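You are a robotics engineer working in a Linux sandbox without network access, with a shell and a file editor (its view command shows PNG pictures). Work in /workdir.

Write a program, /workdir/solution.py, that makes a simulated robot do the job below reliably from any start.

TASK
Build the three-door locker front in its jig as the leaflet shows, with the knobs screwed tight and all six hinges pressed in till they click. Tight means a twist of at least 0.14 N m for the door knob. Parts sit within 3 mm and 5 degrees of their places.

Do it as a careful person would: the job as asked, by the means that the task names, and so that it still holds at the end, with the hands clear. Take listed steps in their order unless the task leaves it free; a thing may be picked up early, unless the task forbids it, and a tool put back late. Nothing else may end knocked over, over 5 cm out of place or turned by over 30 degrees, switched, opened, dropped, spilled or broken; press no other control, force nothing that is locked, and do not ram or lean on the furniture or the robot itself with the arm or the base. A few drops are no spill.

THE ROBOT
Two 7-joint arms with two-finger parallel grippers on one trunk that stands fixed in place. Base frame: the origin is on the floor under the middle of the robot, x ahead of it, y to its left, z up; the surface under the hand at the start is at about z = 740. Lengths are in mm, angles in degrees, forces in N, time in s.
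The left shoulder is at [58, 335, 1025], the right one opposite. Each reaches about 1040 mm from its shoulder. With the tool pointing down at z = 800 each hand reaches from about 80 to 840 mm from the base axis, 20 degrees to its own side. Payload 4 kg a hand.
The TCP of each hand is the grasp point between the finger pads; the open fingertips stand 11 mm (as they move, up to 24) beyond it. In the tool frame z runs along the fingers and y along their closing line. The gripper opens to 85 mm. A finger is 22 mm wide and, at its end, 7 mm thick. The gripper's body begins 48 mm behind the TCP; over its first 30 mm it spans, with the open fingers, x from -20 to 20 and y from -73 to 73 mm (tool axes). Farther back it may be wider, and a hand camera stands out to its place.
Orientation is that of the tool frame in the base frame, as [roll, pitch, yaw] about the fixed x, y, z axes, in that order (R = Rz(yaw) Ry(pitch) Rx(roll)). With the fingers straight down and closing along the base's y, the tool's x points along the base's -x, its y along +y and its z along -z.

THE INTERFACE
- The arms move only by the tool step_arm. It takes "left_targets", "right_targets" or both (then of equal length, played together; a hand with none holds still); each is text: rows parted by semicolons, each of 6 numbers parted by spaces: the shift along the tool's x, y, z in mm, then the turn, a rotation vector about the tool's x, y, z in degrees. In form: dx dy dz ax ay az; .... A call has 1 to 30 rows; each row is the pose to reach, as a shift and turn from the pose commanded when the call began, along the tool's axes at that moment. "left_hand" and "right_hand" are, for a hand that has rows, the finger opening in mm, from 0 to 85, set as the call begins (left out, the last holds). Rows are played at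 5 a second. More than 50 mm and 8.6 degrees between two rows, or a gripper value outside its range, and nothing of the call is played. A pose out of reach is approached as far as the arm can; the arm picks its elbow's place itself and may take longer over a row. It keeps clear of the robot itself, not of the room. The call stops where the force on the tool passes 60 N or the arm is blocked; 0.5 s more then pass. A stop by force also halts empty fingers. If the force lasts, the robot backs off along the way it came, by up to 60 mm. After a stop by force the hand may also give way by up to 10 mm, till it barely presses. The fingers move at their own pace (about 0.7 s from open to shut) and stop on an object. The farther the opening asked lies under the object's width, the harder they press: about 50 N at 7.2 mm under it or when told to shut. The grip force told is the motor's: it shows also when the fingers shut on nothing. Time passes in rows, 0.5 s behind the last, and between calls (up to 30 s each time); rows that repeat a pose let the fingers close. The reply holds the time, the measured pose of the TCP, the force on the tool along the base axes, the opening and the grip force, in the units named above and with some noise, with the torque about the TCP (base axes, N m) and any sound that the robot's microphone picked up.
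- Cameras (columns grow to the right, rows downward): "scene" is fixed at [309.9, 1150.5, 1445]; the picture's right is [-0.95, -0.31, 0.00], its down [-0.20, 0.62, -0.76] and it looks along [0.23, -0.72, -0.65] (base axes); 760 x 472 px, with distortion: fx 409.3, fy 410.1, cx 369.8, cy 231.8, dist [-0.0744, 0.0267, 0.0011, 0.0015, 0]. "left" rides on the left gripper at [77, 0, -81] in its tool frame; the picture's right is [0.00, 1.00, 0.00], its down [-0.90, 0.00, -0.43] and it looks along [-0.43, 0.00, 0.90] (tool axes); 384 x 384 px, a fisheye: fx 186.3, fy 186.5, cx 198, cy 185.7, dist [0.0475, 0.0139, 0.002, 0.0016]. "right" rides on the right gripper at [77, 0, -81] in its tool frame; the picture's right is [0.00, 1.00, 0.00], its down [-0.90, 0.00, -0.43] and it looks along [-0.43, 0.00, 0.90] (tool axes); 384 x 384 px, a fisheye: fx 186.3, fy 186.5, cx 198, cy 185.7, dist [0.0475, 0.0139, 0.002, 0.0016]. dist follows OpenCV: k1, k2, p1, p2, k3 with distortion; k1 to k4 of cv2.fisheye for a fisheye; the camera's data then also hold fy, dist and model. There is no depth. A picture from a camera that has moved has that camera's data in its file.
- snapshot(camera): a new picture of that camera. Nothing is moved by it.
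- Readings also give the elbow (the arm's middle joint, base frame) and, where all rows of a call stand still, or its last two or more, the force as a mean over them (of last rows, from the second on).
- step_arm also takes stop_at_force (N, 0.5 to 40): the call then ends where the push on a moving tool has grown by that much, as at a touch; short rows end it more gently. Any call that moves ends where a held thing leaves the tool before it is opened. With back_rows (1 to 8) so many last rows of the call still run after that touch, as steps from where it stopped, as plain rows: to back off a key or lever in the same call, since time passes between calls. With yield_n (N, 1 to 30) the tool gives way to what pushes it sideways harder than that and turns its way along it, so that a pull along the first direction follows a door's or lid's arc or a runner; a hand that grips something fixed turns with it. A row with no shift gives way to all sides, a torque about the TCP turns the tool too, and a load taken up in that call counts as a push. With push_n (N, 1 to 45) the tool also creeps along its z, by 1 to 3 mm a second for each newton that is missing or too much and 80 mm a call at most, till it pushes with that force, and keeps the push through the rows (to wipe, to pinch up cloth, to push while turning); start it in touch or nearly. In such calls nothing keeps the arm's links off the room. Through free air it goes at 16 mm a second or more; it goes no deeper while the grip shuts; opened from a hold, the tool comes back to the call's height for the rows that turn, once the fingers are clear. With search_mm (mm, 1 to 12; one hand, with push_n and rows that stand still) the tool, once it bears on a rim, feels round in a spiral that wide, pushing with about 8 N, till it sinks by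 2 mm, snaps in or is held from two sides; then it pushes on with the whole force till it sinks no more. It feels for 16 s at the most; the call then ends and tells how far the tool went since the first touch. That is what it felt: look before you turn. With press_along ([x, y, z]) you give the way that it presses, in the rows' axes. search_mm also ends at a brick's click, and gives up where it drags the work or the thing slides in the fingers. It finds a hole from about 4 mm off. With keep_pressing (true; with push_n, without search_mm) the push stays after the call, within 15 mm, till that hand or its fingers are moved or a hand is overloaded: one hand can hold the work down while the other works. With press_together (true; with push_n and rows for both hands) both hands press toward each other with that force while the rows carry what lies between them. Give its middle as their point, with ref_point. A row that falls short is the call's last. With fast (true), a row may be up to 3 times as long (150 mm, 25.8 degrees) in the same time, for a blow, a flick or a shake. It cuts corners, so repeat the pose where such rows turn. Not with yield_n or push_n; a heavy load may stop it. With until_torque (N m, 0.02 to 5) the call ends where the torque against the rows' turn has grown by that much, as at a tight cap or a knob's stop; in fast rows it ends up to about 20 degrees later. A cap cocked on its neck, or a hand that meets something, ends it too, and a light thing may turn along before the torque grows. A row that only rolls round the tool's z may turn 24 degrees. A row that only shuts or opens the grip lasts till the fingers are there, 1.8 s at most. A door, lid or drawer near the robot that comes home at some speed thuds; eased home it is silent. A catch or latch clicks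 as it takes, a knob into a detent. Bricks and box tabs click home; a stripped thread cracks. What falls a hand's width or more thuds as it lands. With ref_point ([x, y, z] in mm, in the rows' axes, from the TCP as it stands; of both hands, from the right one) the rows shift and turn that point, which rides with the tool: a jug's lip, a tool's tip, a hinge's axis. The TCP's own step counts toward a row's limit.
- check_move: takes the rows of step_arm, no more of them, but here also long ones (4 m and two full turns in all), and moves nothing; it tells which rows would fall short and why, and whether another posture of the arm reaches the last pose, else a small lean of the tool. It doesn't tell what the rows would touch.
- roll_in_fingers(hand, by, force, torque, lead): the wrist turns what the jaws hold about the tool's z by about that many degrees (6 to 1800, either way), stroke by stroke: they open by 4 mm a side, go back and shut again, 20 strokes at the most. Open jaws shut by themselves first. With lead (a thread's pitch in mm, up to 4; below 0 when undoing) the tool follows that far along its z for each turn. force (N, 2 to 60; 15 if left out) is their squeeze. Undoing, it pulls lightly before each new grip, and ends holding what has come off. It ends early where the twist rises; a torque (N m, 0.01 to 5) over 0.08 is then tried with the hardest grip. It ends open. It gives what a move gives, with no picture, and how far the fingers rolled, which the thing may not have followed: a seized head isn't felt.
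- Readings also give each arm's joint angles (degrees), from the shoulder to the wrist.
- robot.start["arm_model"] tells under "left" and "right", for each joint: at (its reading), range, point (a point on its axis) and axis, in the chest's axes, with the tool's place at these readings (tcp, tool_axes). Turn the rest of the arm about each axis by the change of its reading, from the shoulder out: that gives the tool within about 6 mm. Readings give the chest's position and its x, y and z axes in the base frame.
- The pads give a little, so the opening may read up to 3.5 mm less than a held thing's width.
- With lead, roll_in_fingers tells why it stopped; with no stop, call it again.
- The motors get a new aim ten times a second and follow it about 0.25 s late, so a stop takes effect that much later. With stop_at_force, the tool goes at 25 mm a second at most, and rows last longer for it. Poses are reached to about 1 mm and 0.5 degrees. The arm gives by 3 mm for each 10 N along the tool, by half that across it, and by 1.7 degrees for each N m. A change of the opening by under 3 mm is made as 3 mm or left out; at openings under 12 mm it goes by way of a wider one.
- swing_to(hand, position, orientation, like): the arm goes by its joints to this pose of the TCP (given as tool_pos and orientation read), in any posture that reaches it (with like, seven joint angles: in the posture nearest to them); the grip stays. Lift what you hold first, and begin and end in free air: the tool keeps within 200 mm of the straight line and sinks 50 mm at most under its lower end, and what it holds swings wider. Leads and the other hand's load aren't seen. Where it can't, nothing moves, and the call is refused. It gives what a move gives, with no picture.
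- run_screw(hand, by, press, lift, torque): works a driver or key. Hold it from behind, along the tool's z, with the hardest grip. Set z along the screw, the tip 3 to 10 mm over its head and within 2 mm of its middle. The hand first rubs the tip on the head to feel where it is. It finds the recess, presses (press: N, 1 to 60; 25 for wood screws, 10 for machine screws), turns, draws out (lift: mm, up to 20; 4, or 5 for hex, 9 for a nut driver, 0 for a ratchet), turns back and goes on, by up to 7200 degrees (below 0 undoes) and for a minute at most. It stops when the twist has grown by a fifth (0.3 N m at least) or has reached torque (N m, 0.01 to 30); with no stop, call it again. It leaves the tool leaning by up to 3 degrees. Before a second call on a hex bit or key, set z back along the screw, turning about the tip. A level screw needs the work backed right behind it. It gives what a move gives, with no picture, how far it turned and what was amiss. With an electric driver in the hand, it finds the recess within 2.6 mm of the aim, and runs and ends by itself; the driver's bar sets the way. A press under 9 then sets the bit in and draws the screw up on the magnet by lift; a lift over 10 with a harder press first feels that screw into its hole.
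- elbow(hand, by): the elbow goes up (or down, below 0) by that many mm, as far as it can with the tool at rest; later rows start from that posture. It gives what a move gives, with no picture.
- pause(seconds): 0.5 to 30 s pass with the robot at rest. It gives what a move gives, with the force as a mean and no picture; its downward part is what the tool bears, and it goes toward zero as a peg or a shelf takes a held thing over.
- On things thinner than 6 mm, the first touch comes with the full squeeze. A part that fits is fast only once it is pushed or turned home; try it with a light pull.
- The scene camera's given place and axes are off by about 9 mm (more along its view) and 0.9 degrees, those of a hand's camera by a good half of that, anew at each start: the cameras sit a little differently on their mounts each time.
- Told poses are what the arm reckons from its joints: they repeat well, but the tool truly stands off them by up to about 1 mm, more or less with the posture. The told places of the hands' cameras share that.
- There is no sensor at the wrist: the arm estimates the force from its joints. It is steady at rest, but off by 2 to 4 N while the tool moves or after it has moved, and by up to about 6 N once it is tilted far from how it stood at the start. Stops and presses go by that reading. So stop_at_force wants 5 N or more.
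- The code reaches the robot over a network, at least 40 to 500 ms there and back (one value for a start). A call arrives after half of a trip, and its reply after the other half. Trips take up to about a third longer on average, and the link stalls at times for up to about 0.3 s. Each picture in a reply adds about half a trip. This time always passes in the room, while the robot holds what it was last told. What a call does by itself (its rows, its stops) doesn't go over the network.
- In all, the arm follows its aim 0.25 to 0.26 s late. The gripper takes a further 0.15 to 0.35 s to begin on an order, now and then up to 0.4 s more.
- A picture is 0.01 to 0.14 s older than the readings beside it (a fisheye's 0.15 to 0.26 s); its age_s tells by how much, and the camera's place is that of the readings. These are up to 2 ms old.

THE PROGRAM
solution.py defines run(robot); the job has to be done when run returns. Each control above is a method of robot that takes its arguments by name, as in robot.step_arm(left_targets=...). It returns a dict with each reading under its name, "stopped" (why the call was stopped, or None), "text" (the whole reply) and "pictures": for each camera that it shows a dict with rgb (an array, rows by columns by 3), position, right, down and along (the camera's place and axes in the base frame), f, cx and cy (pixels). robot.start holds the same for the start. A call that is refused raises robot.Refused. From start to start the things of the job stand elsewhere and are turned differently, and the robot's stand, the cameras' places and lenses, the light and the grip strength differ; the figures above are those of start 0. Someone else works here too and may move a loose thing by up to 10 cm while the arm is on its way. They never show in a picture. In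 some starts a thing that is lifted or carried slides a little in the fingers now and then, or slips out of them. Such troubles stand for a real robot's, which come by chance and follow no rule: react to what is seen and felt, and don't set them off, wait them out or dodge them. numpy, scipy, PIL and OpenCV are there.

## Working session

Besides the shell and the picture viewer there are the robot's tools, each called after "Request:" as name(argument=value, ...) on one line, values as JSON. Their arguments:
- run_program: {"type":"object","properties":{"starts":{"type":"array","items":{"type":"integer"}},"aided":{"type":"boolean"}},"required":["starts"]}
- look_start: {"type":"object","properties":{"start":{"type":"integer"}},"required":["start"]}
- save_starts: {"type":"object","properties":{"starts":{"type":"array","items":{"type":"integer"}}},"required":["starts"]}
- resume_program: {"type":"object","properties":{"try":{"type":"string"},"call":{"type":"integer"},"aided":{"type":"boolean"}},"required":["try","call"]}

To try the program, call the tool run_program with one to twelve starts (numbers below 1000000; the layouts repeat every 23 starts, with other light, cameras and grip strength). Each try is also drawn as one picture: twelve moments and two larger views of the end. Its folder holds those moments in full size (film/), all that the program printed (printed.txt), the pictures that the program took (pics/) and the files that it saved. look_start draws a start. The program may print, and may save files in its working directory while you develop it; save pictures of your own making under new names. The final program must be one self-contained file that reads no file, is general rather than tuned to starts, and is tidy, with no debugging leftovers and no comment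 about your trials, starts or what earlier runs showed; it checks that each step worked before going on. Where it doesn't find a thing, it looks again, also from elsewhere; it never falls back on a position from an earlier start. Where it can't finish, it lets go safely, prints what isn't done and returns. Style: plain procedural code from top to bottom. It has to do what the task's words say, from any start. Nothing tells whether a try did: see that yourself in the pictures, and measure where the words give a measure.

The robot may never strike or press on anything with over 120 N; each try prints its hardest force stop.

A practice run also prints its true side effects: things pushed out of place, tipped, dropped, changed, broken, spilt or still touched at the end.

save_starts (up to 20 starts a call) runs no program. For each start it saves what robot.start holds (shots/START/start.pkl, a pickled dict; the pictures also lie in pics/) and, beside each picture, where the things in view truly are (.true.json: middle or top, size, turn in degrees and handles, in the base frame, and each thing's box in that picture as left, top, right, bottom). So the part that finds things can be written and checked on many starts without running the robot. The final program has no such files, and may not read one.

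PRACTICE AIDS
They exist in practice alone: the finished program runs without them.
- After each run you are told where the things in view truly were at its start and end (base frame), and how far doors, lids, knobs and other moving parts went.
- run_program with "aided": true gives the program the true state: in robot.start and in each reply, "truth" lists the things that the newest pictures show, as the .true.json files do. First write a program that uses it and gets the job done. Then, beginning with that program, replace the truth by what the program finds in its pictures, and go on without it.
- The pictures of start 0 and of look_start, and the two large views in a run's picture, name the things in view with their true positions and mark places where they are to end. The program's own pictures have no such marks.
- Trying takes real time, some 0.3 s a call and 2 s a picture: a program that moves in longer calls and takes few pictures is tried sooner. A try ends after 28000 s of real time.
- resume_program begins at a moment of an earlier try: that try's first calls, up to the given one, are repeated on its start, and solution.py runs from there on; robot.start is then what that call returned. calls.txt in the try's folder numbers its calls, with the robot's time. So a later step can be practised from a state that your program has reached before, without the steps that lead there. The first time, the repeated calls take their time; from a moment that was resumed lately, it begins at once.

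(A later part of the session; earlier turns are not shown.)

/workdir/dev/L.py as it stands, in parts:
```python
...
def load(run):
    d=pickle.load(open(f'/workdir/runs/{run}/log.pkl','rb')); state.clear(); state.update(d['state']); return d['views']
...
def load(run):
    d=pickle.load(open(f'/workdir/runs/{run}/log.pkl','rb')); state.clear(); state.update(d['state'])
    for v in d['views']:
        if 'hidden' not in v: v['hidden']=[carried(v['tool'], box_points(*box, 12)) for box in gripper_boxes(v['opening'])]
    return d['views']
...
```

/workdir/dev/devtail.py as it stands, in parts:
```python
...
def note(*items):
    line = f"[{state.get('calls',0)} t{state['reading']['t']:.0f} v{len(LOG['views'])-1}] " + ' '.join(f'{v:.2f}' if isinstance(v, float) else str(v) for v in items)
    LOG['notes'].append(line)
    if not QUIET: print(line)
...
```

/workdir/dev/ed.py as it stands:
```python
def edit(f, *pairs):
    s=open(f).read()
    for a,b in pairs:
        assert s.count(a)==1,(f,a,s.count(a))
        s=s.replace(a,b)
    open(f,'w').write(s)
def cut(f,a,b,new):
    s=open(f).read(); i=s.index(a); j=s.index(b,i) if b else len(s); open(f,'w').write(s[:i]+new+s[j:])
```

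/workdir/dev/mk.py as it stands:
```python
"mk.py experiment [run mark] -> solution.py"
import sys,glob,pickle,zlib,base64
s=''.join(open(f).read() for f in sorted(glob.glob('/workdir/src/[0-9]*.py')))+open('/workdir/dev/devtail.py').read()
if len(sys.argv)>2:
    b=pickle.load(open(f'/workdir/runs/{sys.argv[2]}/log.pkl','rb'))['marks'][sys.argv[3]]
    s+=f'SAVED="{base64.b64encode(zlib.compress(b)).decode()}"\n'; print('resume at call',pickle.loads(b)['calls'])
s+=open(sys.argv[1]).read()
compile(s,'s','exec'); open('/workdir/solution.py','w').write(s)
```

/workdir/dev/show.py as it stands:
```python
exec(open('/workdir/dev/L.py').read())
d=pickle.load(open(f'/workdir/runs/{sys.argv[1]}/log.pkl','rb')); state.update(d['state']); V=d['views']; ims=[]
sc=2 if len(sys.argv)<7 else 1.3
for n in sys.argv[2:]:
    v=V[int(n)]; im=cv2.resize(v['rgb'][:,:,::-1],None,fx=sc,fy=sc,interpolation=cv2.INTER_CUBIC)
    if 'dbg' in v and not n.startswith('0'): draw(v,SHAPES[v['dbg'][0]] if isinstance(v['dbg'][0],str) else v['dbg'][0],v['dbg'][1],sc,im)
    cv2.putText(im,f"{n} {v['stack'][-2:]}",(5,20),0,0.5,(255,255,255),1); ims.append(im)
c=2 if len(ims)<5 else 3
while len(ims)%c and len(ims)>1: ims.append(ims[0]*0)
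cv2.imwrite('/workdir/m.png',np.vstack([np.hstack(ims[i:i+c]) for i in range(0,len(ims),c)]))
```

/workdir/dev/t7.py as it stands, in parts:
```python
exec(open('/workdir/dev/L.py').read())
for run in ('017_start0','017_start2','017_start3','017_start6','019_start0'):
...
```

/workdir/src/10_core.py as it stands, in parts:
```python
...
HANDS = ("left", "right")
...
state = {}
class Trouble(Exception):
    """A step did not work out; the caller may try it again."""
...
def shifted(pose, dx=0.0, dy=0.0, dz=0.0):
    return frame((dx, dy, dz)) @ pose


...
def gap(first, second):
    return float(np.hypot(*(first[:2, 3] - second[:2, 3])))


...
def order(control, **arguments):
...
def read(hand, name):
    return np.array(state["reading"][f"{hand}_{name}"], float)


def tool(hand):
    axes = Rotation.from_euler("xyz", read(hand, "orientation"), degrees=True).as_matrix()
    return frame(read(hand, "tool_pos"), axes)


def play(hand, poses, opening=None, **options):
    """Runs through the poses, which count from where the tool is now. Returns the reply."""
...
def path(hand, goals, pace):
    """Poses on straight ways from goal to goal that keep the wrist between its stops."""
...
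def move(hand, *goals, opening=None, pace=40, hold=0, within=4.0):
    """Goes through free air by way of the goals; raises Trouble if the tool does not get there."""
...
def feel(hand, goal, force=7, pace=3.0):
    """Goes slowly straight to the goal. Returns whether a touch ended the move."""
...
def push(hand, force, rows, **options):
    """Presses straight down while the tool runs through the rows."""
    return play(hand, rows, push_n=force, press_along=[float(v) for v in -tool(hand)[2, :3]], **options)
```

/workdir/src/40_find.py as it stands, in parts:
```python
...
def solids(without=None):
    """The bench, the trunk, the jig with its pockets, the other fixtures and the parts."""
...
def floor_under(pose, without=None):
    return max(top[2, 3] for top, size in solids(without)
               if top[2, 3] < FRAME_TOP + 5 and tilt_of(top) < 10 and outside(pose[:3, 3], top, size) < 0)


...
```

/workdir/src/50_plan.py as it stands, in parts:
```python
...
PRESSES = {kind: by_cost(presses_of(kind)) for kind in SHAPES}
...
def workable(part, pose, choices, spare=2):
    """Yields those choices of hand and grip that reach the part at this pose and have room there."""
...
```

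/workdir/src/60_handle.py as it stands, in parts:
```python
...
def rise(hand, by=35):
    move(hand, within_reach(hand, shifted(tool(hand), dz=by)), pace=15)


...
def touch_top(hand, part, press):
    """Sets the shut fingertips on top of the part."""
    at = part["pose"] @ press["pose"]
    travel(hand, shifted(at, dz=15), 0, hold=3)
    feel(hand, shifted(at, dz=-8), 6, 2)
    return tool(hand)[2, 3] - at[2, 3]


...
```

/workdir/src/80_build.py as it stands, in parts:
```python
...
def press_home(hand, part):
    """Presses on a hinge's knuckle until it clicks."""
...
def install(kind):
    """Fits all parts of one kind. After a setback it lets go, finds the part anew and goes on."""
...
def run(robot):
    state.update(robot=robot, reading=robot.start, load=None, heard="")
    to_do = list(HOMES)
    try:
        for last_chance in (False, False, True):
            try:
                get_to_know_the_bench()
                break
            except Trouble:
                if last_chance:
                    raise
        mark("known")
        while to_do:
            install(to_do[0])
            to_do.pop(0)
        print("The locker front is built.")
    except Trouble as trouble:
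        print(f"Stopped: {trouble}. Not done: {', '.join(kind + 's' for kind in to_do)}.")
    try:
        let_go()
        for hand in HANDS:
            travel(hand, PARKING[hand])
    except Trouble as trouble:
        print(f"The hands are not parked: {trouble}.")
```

```bash
cd /workdir; sed -n '/^def press_home/,/^def check_seat/p' runs/017_start0/solution.py; sed -n '/^def rise/,/^def look/p' runs/017_start0/solution.py; sed -n 330,340p runs/017_start0/moves.txt | sed 's/J\[.*\] F/F/' | cut -c1-230; sed -n '433,440p' runs/017_start0/calls.txt | cut -c1-400; sed -n 221,226p runs/019_start0/moves.txt | sed 's/J\[.*\] F/F/' | cut -c1-230
```

```text
def press_home(hand, part):
    """Presses on a hinge's knuckle until it clicks."""
    presses = workable(part, part["pose"], PRESSES["hinge"])
    hand, press = min(islice(presses, 12), key=lambda choice: choice[1]["cost"] + 4 * (choice[0] != hand), default=(hand, None))
    if press is None:
        raise Trouble("a hinge is out of reach")
    for more in (0, 3, 3):
        height = touch_top(hand, part, press)
        push(hand, 45, [tool(hand)] * 10)
        if "snap" not in state["heard"] and more:
            play(hand, [shifted(tool(hand), dz=-more)] * 3)
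        note("pressed", height, tool(hand)[2, 3] - (part["pose"] @ press["pose"])[2, 3], read(hand, "wrist_force"), state["heard"])
        rise(hand, 40)
        if "snap" in state["heard"]:
            return
    raise Trouble("a hinge does not click")


def check_seat(hand, part, target):
def rise(hand, by=35):
    move(hand, within_reach(hand, shifted(tool(hand), dz=by)), pace=15)


def look(hand, point, height, yaw):
431 t1348 carry_out/release step l [623.3 409.5 793. ] [176.   1.  -0.] r572 F[1.1 0.5 1.5] w45.4 
432 t1349 rise/move step l [624.  409.6 828.7] [176.   1.  -0.] r579 F[ 0.5 -0.2 -0.7] w45.4 
433 t1350 travel/move step l [623.2 409.5 815.1] [176.  -0.   0.] r579 F[-0.1 -1.3 -2.3] w0.0 
434 t1353 press_home/touch_top step l [623.6 409.7 802.2] [176.  -0.   0.] r578 F[-0.9  0.2  0.1] w0.0 ["stopped in row 9 (left hand): the force on the tool changed by as much as was asked; the commanded pose now lies on the row's
435 t1355 carry_out/press_home step l [623.9 409.7 801.3] [176.   0.   0.] r576 F[-16.   -1.8  44.6] w0.0 ['heard: snap']
436 t1356 rise/move step l [623.3 409.5 813.7] [176.  -0.   0.] r579 F[-0.3 -0.4 -1. ] w0.0 ['heard: pop']
437 t1358 rise/move step l [624.2 410.  841.7] [176.   0.  -0.] r583 F[-0.2 -1.2  0.6] w0.0 
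438 t1359 travel/move step l [562.2 414.2 812.7] [176.   0.   0.] r519 F[ 0.  -0.3  0.1] w70.7 
440 t1361 travel/move step l [562.3 309.1 813.2] [180.  -0.  -0.] r514 F[ 1.3  0.1 -0.2] w70.7 
442 t1366 travel/move step l [ 329.1 -280.6  849.2] [179.  -0.  -0.] r687 F[ 0.5  0.2 -1.4] w59.5 
444 t1368 take/move step l [ 324.7 -278.7  796.6] [179.   0.   0.] r672 F[-0.9 -0.5  0. ] w45.4 
433 1350.3 s step_arm
434 1352.7 s step_arm
435 1355.3 s step_arm
436 1356.5 s step_arm
437 1357.7 s step_arm
438 1359.3 s step_arm
439 1359.4 s snapshot
440 1361.1 s step_arm
560 t1801 travel/move step l [623.5 113.7 818.7] [176.  -0.   0.] r617 F[1.5 0.2 0. ] w0.0 
561 t1804 press_home/touch_top step l [624.3 114.  802. ] [176.  -0.   0.] r614 F[-0.5  0.5  0.4] w0.0 ["stopped in row 12 (left hand): the force on the tool changed by as much as was asked; the commanded pose now lies on the row'
562 t1807 carry_out/press_home step l [624.1 114.  800.7] [176.   0.  -0.] r613 F[-18.1   8.9  45.3] w0.0 ['heard: snap']
563 t1808 rise/move step l [624.3 113.9 812.5] [176.  -0.   0.] r616 F[ 0.8 -0.6 -0.7] w0.0 
564 t1809 rise/move step l [624.  113.1 841. ] [176.   0.  -0.] r620 F[-0.2 -1.  -0.6] w0.0 
565 t1811 travel/move step l [562.8 118.7 812.9] [176.   0.  -0.] r558 F[ 0.2 -1.  -0.8] w70.7 
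```

```bash
cd /workdir; python3 - <<'EOF'
import json,glob
f=glob.glob('shots/0/pics/*right*.true.json')[0]
d=json.load(open(f)); print(d.keys())
for t in d['things']:
    if 'hinge' in t['name']: print(t); break
EOF
cat dev/e8.py; python3 dev/show.py 017_start0 0101 096 0106 0111
```

```text
dict_keys(['time_s', 'things'])
{'name': 'knock-in hinge', 'centre': [325.0, -156.0, 755.0], 'size': [32.0, 42.0, 19.0], 'yaw': -90.0, 'tilt': 0, 'foot_top_z': [745.0, 764.0], 'box': [215, 33, 238, 58]}
def run(robot):
    restore(robot)
    try:
        J=state['jig']
        places=[('knob',(-112,-150),0),('knob',(0,-98),0),('knob',(-180,-330),55),('hinge',(-112,-240),0),('hinge',(-128,-60),0),('hinge',(30,-200),0),('hinge',(-200,-150),0),('hinge',(60,-315),0),('hinge',(-20,-400),55)]
        done=[]
        for kind,(x,y),tilt in places:
            opts=[(g['cost'],i,h,g,p) for i,p in enumerate(state['parts']) if p['kind']==kind and not any(p is d for d in done) for h,g in islice(workable(p,p['pose'],[c for c in GRIPS[kind] if c[0]=='right']),1)]
            _,_,h,g,p=min(opts,key=lambda o:o[:2]); done.append(p)
            try:
                inspect(h,p,g); take(h,p,g)
                pos=carried(J,(x,y-55*(tilt==0),18+16+SHAPES[kind]['depth']+10))
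                T=tool_for(level(*pos,yaw_of(held_pose()))); travel(h,T)
                if tilt:
                    T=tool_pose(T[:3,3]+(0,0,0),180,tilt); move(h,T); set_fingers(h,50)
                else:
                    play(h,[shifted(T,dy=25*k) for k in range(1,6)],50)
                state['load']=None; p['pose']=level(*carried(J,(x,y,38)))
                rise(h,60)
                c=carried(J,(x,y,10))
                for hh,yaw in((230,180),(150,120),(150,240)):
                    look(h,c,hh,yaw)
                note('dropped',kind,c)
            except Trouble as t:
                note('trouble',t); state['load']=None; rise(h,50)
        travel('right',tool_pose((450,50,1000),180),85,hold=2); picture('right')
    finally: dump()
```

View /workdir/m.png

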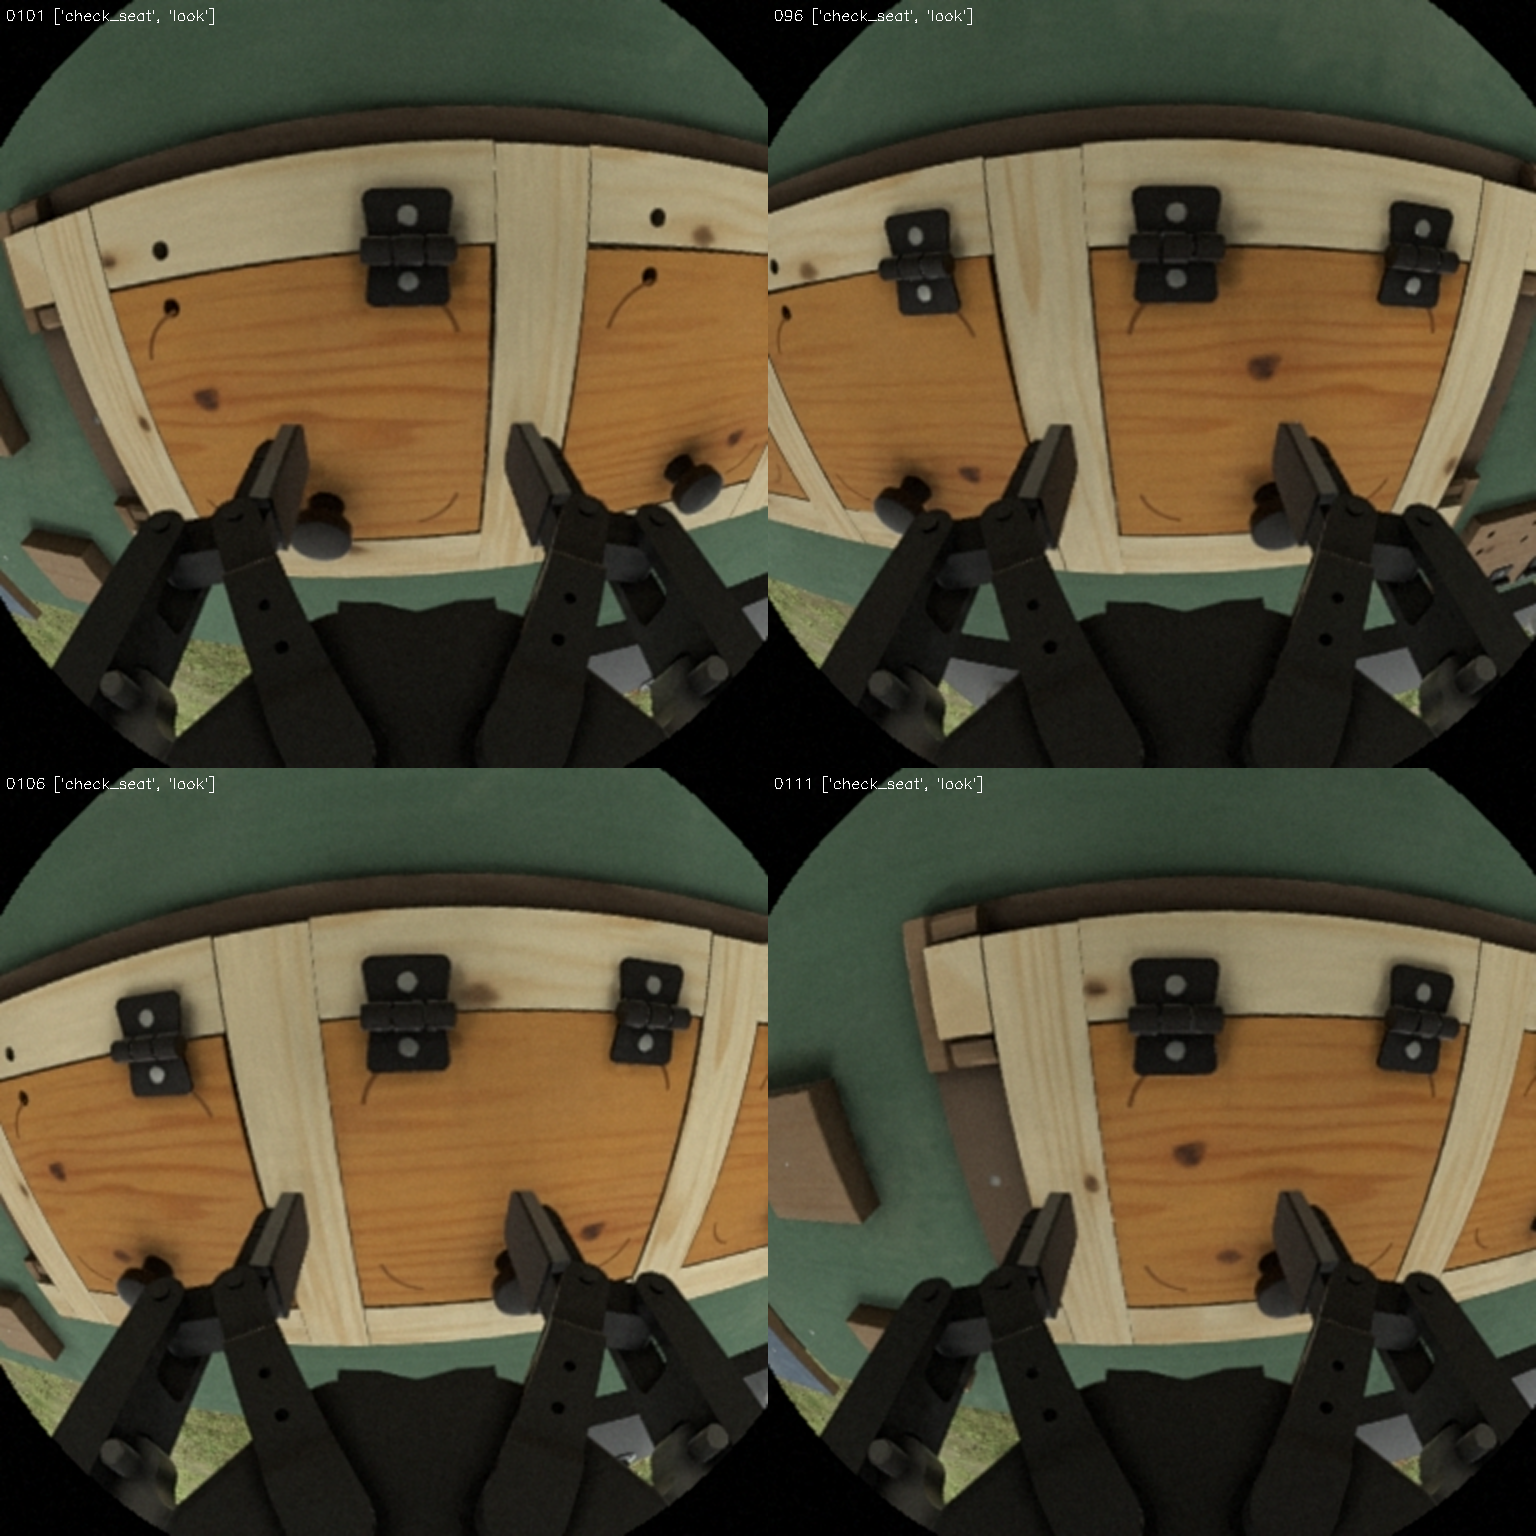

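```bash
cd /workdir; cat > dev/e10.py <<'EOF'
def run(robot):
    state.update(robot=robot, reading=robot.start, load=None, heard="", mount={h:np.zeros(6) for h in HANDS})
    h='left'; top=tool(h)
    def say(tag):
        print(tag, read(h,'tool_pos'), read(h,'wrist_force'), read(h,'width'), repr(state['heard'])); state['heard']=''
    def truth():
        r=order('snapshot',camera=h)
        T=r.get('truth'); T=T['things'] if isinstance(T,dict) else T
        print('   ',[(t['centre'],t['yaw'],t['tilt'],t['foot_top_z']) for t in T if ('hinge' in t['name'] or t['name']=='locker door') and abs(t['centre'][1]-430)<60])
    def touch():
        move(h,shifted(top,dz=14),hold=2); feel(h,shifted(top,dz=-8),6,2); say('touch')
    say('start'); truth()
    for k in range(3):
        push(h,45,[tool(h)]*10); say('push'); truth()
        play(h,[shifted(tool(h),dz=13.3*j) for j in (1,2,3)]); say('fast up'); truth()
        order('pause',seconds=2); say('pause'); truth()
        touch()
    for k in range(2):
        push(h,45,[tool(h)]*10); say('push'); truth()
        for j in range(5):
            play(h,[shifted(tool(h),dz=1.5*j) for j in range(1,6)]); say('slow up')
        order('pause',seconds=2); say('pause'); truth()
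        touch()
    move(h,shifted(top,dz=40))
EOF
python3 dev/mk.py dev/e10.py
```

```text
(no output)
```

Request:
resume_program(try="017_start0", call=434, aided=true)

```text
start 0: the program ran to its end; ended at 1422 s after 48 calls; force stops 0; side effects: none; picture: runs/020_start0/film.png
truly, at the start (base frame, mm): plain rail middle [321.0, 298.0, 749.0], turned -90.0 degrees; drilled rail middle [397.0, 233.0, 749.0], turned -90.0 degrees; stile middle [732.0, 708.0, 749.0], turned -174.0 degrees; stile middle [711.0, 468.0, 749.0], turned 10.0 degrees; stile middle [720.0, 168.0, 749.0], turned -18.0 degrees; stile middle [886.0, -20.0, 749.0], turned 89.0 degrees; locker door middle [380.0, 738.0, 777.0], turned -88.0 degrees; locker door middle [570.0, 738.0, 777.0], turned -93.0 degrees; locker door middle [540.0, -218.0, 777.0], turned -88.0 degrees; door knob middle [766.0, -160.0, 753.0], turned -52.0 degrees; door knob middle [762.0, -97.0, 753.0], turned -121.0 degrees; door knob middle [662.0, -323.0, 753.0], turned -86.0 degrees; knock-in hinge middle [325.0, -156.0, 755.0], turned -90.0 degrees; knock-in hinge middle [325.0, -218.0, 755.0], turned -90.0 degrees; knock-in hinge middle [325.0, -280.0, 755.0], turned -90.0 degrees; knock-in hinge middle [399.0, -156.0, 755.0], turned -90.0 degrees
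truly, at the end (base frame, mm): plain rail middle [456.0, 261.0, 758.0], turned -90.0 degrees; drilled rail middle [643.0, 261.0, 758.0], turned -90.0 degrees; stile middle [549.0, -33.0, 758.0], turned 90.0 degrees; stile middle [549.0, 555.0, 758.0], turned 90.0 degrees; stile middle [549.0, 359.0, 758.0], turned -90.0 degrees; stile middle [549.0, 162.0, 758.0], turned 90.0 degrees; locker door middle [550.0, 261.0, 763.0], turned -89.0 degrees; locker door middle [550.0, 457.0, 763.0], turned -90.0 degrees; locker door middle [550.0, 64.0, 763.0], turned -90.0 degrees; door knob middle [504.0, 457.0, 780.0], turned -50.0 degrees; door knob middle [504.0, 260.0, 780.0], turned -118.0 degrees; door knob middle [504.0, 64.0, 780.0], turned -84.0 degrees; knock-in hinge middle [625.0, 409.0, 768.0], turned -92.0 degrees; knock-in hinge middle [325.0, -218.0, 755.0], turned -90.0 degrees; knock-in hinge middle [325.0, -280.0, 755.0], turned -90.0 degrees; knock-in hinge middle [625.0, 213.0, 768.0], turned -92.0 degrees
1.  -0.1] 0.0 ''
    [([550.0, 458.0, 763.0], -90.0, 0, [749.0, 778.0]), ([625.0, 409.0, 769.0], -93.0, 0, [759.0, 779.0])]
touch [623.6 409.5 802.2] [-0.2  0.5  1. ] 0.0 ''
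push [623.5 409.2 801.1] [-16.7  -1.4  44.4] 0.0 'heard: snap'
    [([550.0, 457.0, 763.0], -90.0, 0, [749.0, 778.0]), ([625.0, 409.0, 768.0], -93.0, 0, [759.0, 778.0])]
fast up [623.5 409.9 812.9] [0.1 0.  0. ] 0.0 'heard: pop'
    [([550.0, 457.0, 763.0], -90.0, 0, [749.0, 778.0]), ([625.0, 409.0, 768.0], -92.0, 0, [758.0, 777.0])]
pause [623.7 410.1 813.2] [-0.5  0.6 -0.3] 0.0 ''
    [([550.0, 457.0, 763.0], -90.0, 0, [749.0, 778.0]), ([625.0, 409.0, 768.0], -92.0, 0, [758.0, 777.0])]
touch [623.4 410.  800.7] [ 0.4 -0.7 -0.3] 0.0 ''
push [623.3 410.  800.5] [-17.1  -2.5  44.6] 0.0 ''
    [([550.0, 457.0, 763.0], -90.0, 0, [749.0, 778.0]), ([625.0, 409.0, 768.0], -92.0, 0, [758.0, 777.0])]
fast up [623.4 409.7 811.5] [ 0.6 -1.2 -1.3] 0.0 ''
    [([550.0, 457.0, 763.0], -90.0, 0, [749.0, 778.0]), ([625.0, 409.0, 768.0], -92.0, 0, [758.0, 777.0])]
pause [623.5 409.6 811.8] [ 1.  -1.5 -0.5] 0.0 ''
    [([550.0, 457.0, 763.0], -90.0, 0, [749.0, 778.0]), ([625.0, 409.0, 768.0], -92.0, 0, [758.0, 777.0])]
touch [623.4 409.9 800.9] [ 0.5 -0.6  0.8] 0.0 ''
push [623.3 409.9 800.7] [-16.2  -2.4  44. ] 0.0 ''
    [([550.0, 457.0, 763.0], -90.0, 0, [749.0, 778.0]), ([625.0, 409.0, 768.0], -92.0, 0, [758.0, 777.0])]
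slow up [623.3 409.9 800.8] [-11.7  -1.9  32.6] 0.0 ''
slow up [623.4 409.9 800.8] [-7.3 -1.3 21.2] 0.0 ''
slow up [623.4 409.9 800.9] [-2.3 -0.7  8.2] 0.0 ''
slow up [623.7 410.1 802.9] [ 0.4 -0.2 -0.9] 0.0 ''
slow up [623.9 409.7 810.7] [-0.5  1.  -0.7] 0.0 ''
pause [623.9 409.7 810.6] [-0.5  1.2 -0.4] 0.0 ''
    [([550.0, 457.0, 763.0], -90.0, 0, [749.0, 778.0]), ([625.0, 409.0, 768.0], -92.0, 0, [758.0, 777.0])]
touch [623.  410.4 800.9] [ 1.  -1.1  1.4] 0.0 ''
push [622.9 410.4 800.7] [-15.9  -3.2  44.7] 0.0 ''
    [([550.0, 457.0, 763.0], -90.0, 0, [749.0, 778.0]), ([625.0, 409.0, 768.0], -92.0, 0, [758.0, 777.0])]
slow up [623.  410.4 800.8] [-11.6  -2.4  33.3] 0.0 ''
slow up [623.  410.4 800.8] [-6.2 -1.9 20.3] 0.0 ''
slow up [623.1 410.4 800.9] [-1.9 -1.4  9.1] 0.0 ''
slow up [623.2 410.3 803.1] [-1.2 -0.3  0.5] 0.0 ''
slow up [623.3 410.2 811. ] [-1.1  1.8  0.6] 0.0 ''
pause [623.2 410.2 810.8] [-1.1  1.7  0.3] 0.0 ''
    [([550.0, 457.0, 763.0], -90.0, 0, [749.0, 778.0]), ([625.0, 409.0, 768.0], -92.0, 0, [758.0, 777.0])]
touch [623.6 410.  800.7] [-1.1 -0.4  1.6] 0.0 ''
```

```bash
cd /workdir; head -16 runs/020_start0/printed.txt
```

```text
start [623.6 409.9 802.2] [-0.9  0.2  0.1] 0.0 ''
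    [([550.0, 458.0, 763.0], -90.0, 0, [749.0, 778.0]), ([625.0, 409.0, 769.0], -94.0, 0, [759.0, 779.0])]
push [623.7 409.6 801.3] [-17.2  -0.7  44.4] 0.0 'heard: snap'
    [([550.0, 458.0, 763.0], -90.0, 0, [749.0, 778.0]), ([625.0, 409.0, 768.0], -93.0, 0, [759.0, 778.0])]
fast up [623.6 409.7 812.5] [-0.4 -0.7  0.1] 0.0 'heard: pop'
    [([550.0, 458.0, 763.0], -90.0, 0, [749.0, 778.0]), ([625.0, 409.0, 769.0], -93.0, 0, [759.0, 779.0])]
pause [624.3 409.7 812.9] [ 0.6 -1.  -0.1] 0.0 ''
    [([550.0, 458.0, 763.0], -90.0, 0, [749.0, 778.0]), ([625.0, 409.0, 769.0], -93.0, 0, [759.0, 779.0])]
touch [623.6 409.5 802.2] [-0.2  0.5  1. ] 0.0 ''
push [623.5 409.2 801.1] [-16.7  -1.4  44.4] 0.0 'heard: snap'
    [([550.0, 457.0, 763.0], -90.0, 0, [749.0, 778.0]), ([625.0, 409.0, 768.0], -93.0, 0, [759.0, 778.0])]
fast up [623.5 409.9 812.9] [0.1 0.  0. ] 0.0 'heard: pop'
    [([550.0, 457.0, 763.0], -90.0, 0, [749.0, 778.0]), ([625.0, 409.0, 768.0], -92.0, 0, [758.0, 777.0])]
pause [623.7 410.1 813.2] [-0.5  0.6 -0.3] 0.0 ''
    [([550.0, 457.0, 763.0], -90.0, 0, [749.0, 778.0]), ([625.0, 409.0, 768.0], -92.0, 0, [758.0, 777.0])]
touch [623.4 410.  800.7] [ 0.4 -0.7 -0.3] 0.0 ''
```

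```bash
cd /workdir; cat > dev/e10.py <<'EOF'
def run(robot):
    state.update(robot=robot, reading=robot.start, load=None, heard="", mount={h:np.zeros(6) for h in HANDS})
    h='left'; top=tool(h)
    def say(tag):
        print(tag, read(h,'tool_pos'), read(h,'wrist_force')[::2], repr(state['heard'][7:])); state['heard']=''
    def truth():
        r=order('snapshot',camera=h)
        T=r.get('truth'); T=T['things'] if isinstance(T,dict) else T
        print('   ',[(t['yaw'],t['foot_top_z']) for t in T if ('hinge' in t['name']) and abs(t['centre'][1]-430)<60], r['text'][:60] if 'heard' in r['text'] else '')
    def touch():
        move(h,shifted(top,dz=14),hold=2); feel(h,shifted(top,dz=-8),6,2); say('touch')
    for k in range(4):
        push(h,45,[tool(h)]*10); say('push')
        play(h,[shifted(tool(h),dz=13.3*j) for j in (1,2,3)]); say('fast up')
        order('pause',seconds=2); say('pause'); truth()
        touch()
    move(h,shifted(top,dz=40))
EOF
python3 dev/mk.py dev/e10.py
```

```text
(no output)
```

Request:
resume_program(try="017_start0", call=434, aided=true)

```text
start 0: the program ran to its end; ended at 1396 s after 25 calls; force stops 0; side effects: none; picture: runs/021_start0/film.png
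truly, at the start (base frame, mm): plain rail middle [321.0, 298.0, 749.0], turned -90.0 degrees; drilled rail middle [397.0, 233.0, 749.0], turned -90.0 degrees; stile middle [732.0, 708.0, 749.0], turned -174.0 degrees; stile middle [711.0, 468.0, 749.0], turned 10.0 degrees; stile middle [720.0, 168.0, 749.0], turned -18.0 degrees; stile middle [886.0, -20.0, 749.0], turned 89.0 degrees; locker door middle [380.0, 738.0, 777.0], turned -88.0 degrees; locker door middle [570.0, 738.0, 777.0], turned -93.0 degrees; locker door middle [540.0, -218.0, 777.0], turned -88.0 degrees; door knob middle [766.0, -160.0, 753.0], turned -52.0 degrees; door knob middle [762.0, -97.0, 753.0], turned -121.0 degrees; door knob middle [662.0, -323.0, 753.0], turned -86.0 degrees; knock-in hinge middle [325.0, -156.0, 755.0], turned -90.0 degrees; knock-in hinge middle [325.0, -218.0, 755.0], turned -90.0 degrees; knock-in hinge middle [325.0, -280.0, 755.0], turned -90.0 degrees; knock-in hinge middle [399.0, -156.0, 755.0], turned -90.0 degrees
truly, at the end (base frame, mm): plain rail middle [456.0, 261.0, 758.0], turned -90.0 degrees; drilled rail middle [643.0, 261.0, 758.0], turned -90.0 degrees; stile middle [549.0, -33.0, 758.0], turned 90.0 degrees; stile middle [549.0, 555.0, 758.0], turned 90.0 degrees; stile middle [549.0, 359.0, 758.0], turned -90.0 degrees; stile middle [549.0, 162.0, 758.0], turned 90.0 degrees; locker door middle [550.0, 261.0, 763.0], turned -89.0 degrees; locker door middle [550.0, 457.0, 763.0], turned -90.0 degrees; locker door middle [550.0, 64.0, 763.0], turned -90.0 degrees; door knob middle [504.0, 457.0, 780.0], turned -50.0 degrees; door knob middle [504.0, 260.0, 780.0], turned -118.0 degrees; door knob middle [504.0, 64.0, 780.0], turned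 -84.0 degrees; knock-in hinge middle [625.0, 409.0, 768.0], turned -93.0 degrees; knock-in hinge middle [325.0, -218.0, 755.0], turned -90.0 degrees; knock-in hinge middle [325.0, -280.0, 755.0], turned -90.0 degrees; knock-in hinge middle [625.0, 213.0, 768.0], turned -92.0 degrees
push [623.7 409.6 801.4] [-16.   44.6] 'snap'
fast up [623.4 409.8 813.8] [-0.3 -1. ] 'pop'
pause [624.  409.6 814. ] [ 0.8 -0.9] ''
    [(-93.0, [759.0, 779.0])] 
touch [622.9 410.2 802. ] [ 0.3 -0.5] ''
push [622.8 410.  801.3] [-17.   44.3] 'snap'
fast up [623.2 410.3 813. ] [-0.8 -0.6] 'pop'
pause [623.2 410.2 812.8] [-0.8 -0.2] 'snap'
    [(-93.0, [758.0, 777.0])] 
touch [622.9 409.2 800.8] [1.4 0.4] ''
push [623.1 409.2 800.6] [-17.1  44.8] ''
fast up [623.2 409.4 813.1] [-0.1 -1.6] ''
pause [623.3 409.3 813.2] [ 0.1 -0.9] ''
    [(-93.0, [758.0, 777.0])] 
touch [623.8 409.4 801. ] [-0.2  1.8] ''
push [623.7 409.4 800.8] [-16.8  44.7] ''
fast up [623.6 409.6 813.1] [ 0.3 -1.4] ''
pause [623.9 409.6 813.3] [ 0.1 -1. ] ''
    [(-93.0, [758.0, 777.0])] 
touch [623.8 410.3 800.7] [-1.   1.1] ''
```

```bash
cd /workdir; cat > /tmp/p2.py <<'EOF'
import sys; sys.path.insert(0,'/workdir/dev')
from ed import *
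cut('src/80_build.py','def press_home','def check_seat','''def press_home(part):
    """Presses on a hinge's knuckle until it has clicked and does not pop out again when let go."""
    presses = islice(workable(part, part["pose"], PRESSES["hinge"]), 12)
    presses = sorted(presses, key=lambda choice: choice[1]["cost"] + 4 * (gap(tool(choice[0]), part["pose"]) > 250))
    if not presses:
        raise Trouble("a hinge is out of reach")
    hand, press = presses[0]
    for attempt in range(6):
        pops = state["heard"].count("pop")
        height = touch_top(hand, part, press)
        if abs(height) > 5.5:
            raise Trouble("a hinge is not in its holes")
        push(hand, 45, [tool(hand)] * 10)
        if attempt and "snap" not in state["heard"]:
            play(hand, [shifted(tool(hand), dz=-3)] * 3)
        note("pressed", height, tool(hand)[2, 3] - (part["pose"] @ press["pose"])[2, 3], read(hand, "wrist_force"), state["heard"])
        rise(hand, 40)
        if (part["placed"] or "snap" in state["heard"]) and state["heard"].count("pop") == pops:
            note("stays", state["heard"])
            state["heard"] = ""
            return
    raise Trouble("a hinge does not click")


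def go_over_hinges():
    """Presses every hinge once more, as fitting one may loosen its neighbour."""
    for part in sorted(state["parts"], key=lambda part: part["pose"][1, 3]):
        if part["kind"] == "hinge":
            press_home(part)


''')
edit('src/80_build.py',('press_home(hand, part)','press_home(part)'),('''            install(to_do[0])
''','''            install(to_do[0])
            if to_do[0] == "hinge":
                go_over_hinges()
'''))
EOF
python3 /tmp/p2.py; sed -n '/^def carry_out/,$p' src/80_build.py; rm -f dev/stock*.pkl; ls runs | grep 010_
```

```text
def carry_out(how, part, hand, grip, target, **_):
    """Makes one planned move, unless a close look calls for a new plan."""
    kind = part["kind"]
    in_place = how == "fit" and lies_in(part, target)
    if how == "fit" and not in_place:
        target = true_seat(kind, hand, grip, target)
    if not inspect(hand, part, grip):
        return
    if how == "drag":
        return drag(hand, part, grip, target)
    if how == "relay":
        grasp(hand, part, grip)
        lift()
        return lay_down(target)
    if in_place:
        target = flattened(part["pose"], target[2, 3])
    if kind == "knob" or not in_place:
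        grasp(hand, part, grip)
        if not in_place:
            lift()
            lower_into(target)
        if kind == "knob":
            part["pose"] = held_pose()
            screw_tight(hand)
        if kind == "hinge":
            square_up(target)
        release()
    part["pose"] = target
    check_seat(hand, part)
    if kind == "hinge":
        press_home(part)
    part["placed"] = True


def install(kind):
    """Fits all parts of one kind. After a setback it lets go, finds the part anew and goes on."""
    homes, patience, upset = homes_of(kind), PATIENCE, False
    while homes:
        step, patience = None, patience - 1
        if patience < 0:
            raise Trouble(f"{len(homes)} of the {SHAPES[kind]['count']} {kind}s could not be fitted")
        try:
            if upset:
                let_go()
                upset = False
            find_lost_parts()
            if not loose(kind):
                search_for(kind, state["jig"])
            if not loose(kind):
                patience -= 4
                raise Trouble(f"no loose {kind} is to be seen")
            step = next_move(kind, homes)
            note("step", kind, step["how"], step["hand"], step["grip"]["cost"], step["part"]["pose"][:2, 3], step["target"][:2, 3], tilt_of(step["target"]))
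            carry_out(**step)
            if step["part"]["placed"]:
                homes, patience = [home for home in homes if home is not step["home"]], PATIENCE
            mark(f"{kind}{len(homes)}")
        except Trouble as trouble:
            print(f"Setback: {trouble}.")
            note("SETBACK", trouble)
            for part in [step["part"]] if step else [] if upset else loose(kind):
                part["lost"] = True
            upset = True


def run(robot):
    state.update(robot=robot, reading=robot.start, load=None, heard="")
    to_do = list(HOMES)
    try:
        for last_chance in (False, False, True):
            try:
                get_to_know_the_bench()
                break
            except Trouble:
                if last_chance:
                    raise
        mark("known")
        while to_do:
            install(to_do[0])
            if to_do[0] == "hinge":
                go_over_hinges()
            to_do.pop(0)
        print("The locker front is built.")
    except Trouble as trouble:
        print(f"Stopped: {trouble}. Not done: {', '.join(kind + 's' for kind in to_do)}.")
    try:
        let_go()
        for hand in HANDS:
            travel(hand, PARKING[hand])
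    except Trouble as trouble:
        print(f"The hands are not parked: {trouble}.")
010_start0
010_start1
010_start10
010_start11
010_start2
010_start3
010_start4
010_start5
010_start6
010_start7
010_start8
010_start9
```

```bash
cd /workdir; (python3 dev/chkplan.py 010_start{0,1,2,3,4,5} > /tmp/a.txt 2>&1 & python3 dev/chkplan.py 010_start{6,7,8,9,10,11} > /tmp/b.txt 2>&1; wait); cat /tmp/a.txt /tmp/b.txt
```

```text
Traceback (most recent call last):
  File "/workdir/dev/chkplan.py", line 9, in <module>
    take_stock(sv); pickle.dump({k:state[k] for k in ('jig','parts','fixtures','leaflet')},open(f,'wb'))
    ~~~~~~~~~~^^^^
  File "all.py", line 740, in take_stock
  File "all.py", line 702, in find
  File "all.py", line 668, in recognise
  File "all.py", line 92, in best_of
  File "all.py", line 668, in <genexpr>
  File "all.py", line 635, in resting_heights
TypeError: can't multiply sequence by non-int of type 'numpy.bool'
Traceback (most recent call last):
  File "/workdir/dev/chkplan.py", line 9, in <module>
    take_stock(sv); pickle.dump({k:state[k] for k in ('jig','parts','fixtures','leaflet')},open(f,'wb'))
    ~~~~~~~~~~^^^^
  File "all.py", line 740, in take_stock
  File "all.py", line 702, in find
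  File "all.py", line 668, in recognise
  File "all.py", line 92, in best_of
  File "all.py", line 668, in <genexpr>
  File "all.py", line 635, in resting_heights
TypeError: can't multiply sequence by non-int of type 'numpy.bool'
```

```bash
cd /workdir; python3 - <<'EOF'
import sys; sys.path.insert(0,'/workdir/dev')
from ed import *
edit('src/40_find.py',('''    return max(top[2, 3] for top, size in solids(without)
''','''    return max(float(top[2, 3]) for top, size in solids(without)
'''))
EOF
grep -n "\] \* (" src/*.py; (python3 dev/chkplan.py 010_start{0,1,2,3,4,5} > /tmp/a.txt 2>&1 & python3 dev/chkplan.py 010_start{6,7,8,9,10,11} > /tmp/b.txt 2>&1; wait); cat /tmp/a.txt /tmp/b.txt
```

```text
src/10_core.py:117:    twist = near + wrap(SIDE[hand] * (yaw_of(pose[:3, :3] @ FINGERS_DOWN) - bearing) - near)
src/10_core.py:145:    return shifted(pose, *(arm[:2] * (np.sqrt(max(wanted ** 2 - arm[2] ** 2, 1)) / np.hypot(*arm[:2]) - 1)))
src/40_find.py:72:    heights = [floor + SHAPES[kind]["depth"]] + [floor + 2] * (kind == "hinge" and floor > BOARD)
src/40_find.py:73:    return [BLOCK_TOP + 18] * (kind == "door" and floor == TABLE) + sorted(heights, key=lambda z: abs(z - pose[2, 3]))
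src/40_find.py:128:    image[(leaflet[..., 0] > 0) & (abs(leaflet[..., 1]) < 215 + leaflet[..., 0] * (kind in PIECES) / 4)] = 0
Still running in the background as job /tmp/bash_jobs.1000/20e88117e6a0 (pid 5311).
```

```bash
cd /workdir; ls -la dev/stock*; top -bn1 | head -12
```

```text
-rw-r--r-- 1 agent agent 4059 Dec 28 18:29 dev/stock0.pkl
-rw-r--r-- 1 agent agent 4059 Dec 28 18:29 dev/stock1.pkl
-rw-r--r-- 1 agent agent 4059 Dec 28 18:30 dev/stock10.pkl
-rw-r--r-- 1 agent agent 4059 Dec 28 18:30 dev/stock2.pkl
-rw-r--r-- 1 agent agent 4059 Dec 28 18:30 dev/stock3.pkl
-rw-r--r-- 1 agent agent 4059 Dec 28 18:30 dev/stock4.pkl
-rw-r--r-- 1 agent agent 4059 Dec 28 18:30 dev/stock5.pkl
-rw-r--r-- 1 agent agent 4059 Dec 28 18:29 dev/stock6.pkl
-rw-r--r-- 1 agent agent 4059 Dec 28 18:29 dev/stock7.pkl
-rw-r--r-- 1 agent agent 3883 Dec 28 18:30 dev/stock8.pkl
-rw-r--r-- 1 agent agent 3870 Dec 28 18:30 dev/stock9.pkl
top - 18:41:04 up  9:54,  0 users,  load average: 1.01, 1.00, 0.65
Tasks: 83 total, 2 running, 81 sleep, 0 d-sleep, 0 stopped, 0 zombie
%Cpu(s): 50.0 us,  2.4 sy,  0.0 ni, 45.2 id,  0.0 wa,  0.0 hi,  0.0 si,  2.4 st 
MiB Mem :   3984.7 total,   3451.6 free,    557.3 used,    199.6 buff/cache     
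MiB Swap:      0.0 total,      0.0 free,      0.0 used.   3427.4 avail Mem 

  PID USER      PR  NI    VIRT    RES    SHR S  %CPU  %MEM     TIME+ COMMAND
 5317 agent     20   0  774496 274464  57316 R  99.0   6.7  11:42.23 python3.13
    1 root      10 -10   65448  13548  10128 S   0.0   0.3   1:32.18 process_a+
    2 root      20   0       0      0      0 S   0.0   0.0   0:00.00 kthreadd
    3 root      20   0       0      0      0 S   0.0   0.0   0:00.00 pool_work+
    4 root       0 -20       0      0      0 I   0.0   0.0   0:00.00 kworker/R+
```

```bash
cd /workdir; kill -- -$(cat /tmp/bash_jobs.1000/20e88117e6a0/pid); cat /tmp/a.txt /tmp/b.txt; sed -i 's/        while homes:/        while homes and len(o)<90:/' dev/chkplan.py; timeout 500 python3 -u dev/chkplan.py 010_start{6,7,8,9,10,11}
```

```text
0 plain: L0 | drill: L20 | stile: L0 L8 R16 L16 | door: R0 L0 L0 | knob: R0 R15>k L0 R15>k L0 | hinge: R0 L0 L0 L0 L0 L0 3
1 plain: R4 | drill: L0 | stile: L0 R4 L8 L20 | door: R0 L0 L0 | knob: R0 R0>k L0 R0>k L0 | hinge: L0 L0 R0 L0 L0 L0 3
2 plain: L0 | drill: L0 | stile: L0 L20 L84>s R0 L43~96 L20>s L0 | door: R0 L0 L0 | knob: R0 R0>k L0 R15>k L0 | hinge: L0 L0 L0 L0 L0 L0 6
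3 plain: R0 | drill: L0 | stile: L0 L12 L20 R20 | door: R0 L0 L0 | knob: R0 R0>k L0 R0>k L0 | hinge: R0 L0 L0 L0 L0 L0 3
4 plain: L0 | drill: L0 | stile: L0 R16 L16 R20 | door: L0 R0 L0 | knob: R0 R0 R0>k L0 | hinge: R0 R0 L0 L0 L6 R12 2
5 plain: R0 | drill: L0 | stile: R0 L0 L0 L8 | door: R0 L0 L0 | knob: R0 R0 R0>k L0 | hinge: R0 R0 L0 L0 L0 L0 2
6 plain: L0 | drill: L0 | stile: L0 L4 R20 FAIL1 | door: L0 L0 L8 | knob: R0 L15>k L0 R15>k L0 | hinge: L0 L0 L0 L0 L0 L0 4
7 plain: L0 | drill: L0 | stile: L20 L25 L18~56 L57>s L0 R35>s R4 | door: R0 L0 L0 | knob: R0 R0>k L0 R0>k L0 | hinge: R0 L0 L0 L0 L0 L0 6
8 plain: R4 | drill: L20 | stile: L0 L15 L16 L26~120 L8 | door: R0 L0 L0 | knob: R0 R0>k L0 R0>k L0 | hinge: L0 L0 R0 L0 L0 FAIL1 4
9 plain: R0 | drill: FAIL1 | stile: L0 L0 L4 R4 | door: R0 L0 L0 | knob: R0 R0 R0>k L0 | hinge: R0 L0 L0 L0 L0 L0 3
10 plain: L0 | drill: L20 | stile: L16 L20 L20>s R26~120 L24>s L0 L0>s L0>s L0>s L0>s L0>s L0>s L0>s L0>s L0>s L0>s L0>s | door: L0 L0>s L0>s L0>s L0>s L0>s L0>s L0>s L0>s L0>s L0>s L0>s L0>s L0>s L0>s L0>s L0>s L0>s | knob: L0 R0 L15>k L0 | hinge: L0 L0 L0 L0 L0 L0 8
11 plain: L0 | drill: L0 | stile: L0 R20 L37>s R0 FAIL1 | door: R0 L0 L0 | knob: R0 R0>k L0 R15>k L0 | hinge: R0 L0 L0 L0 L0 L0 4
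```

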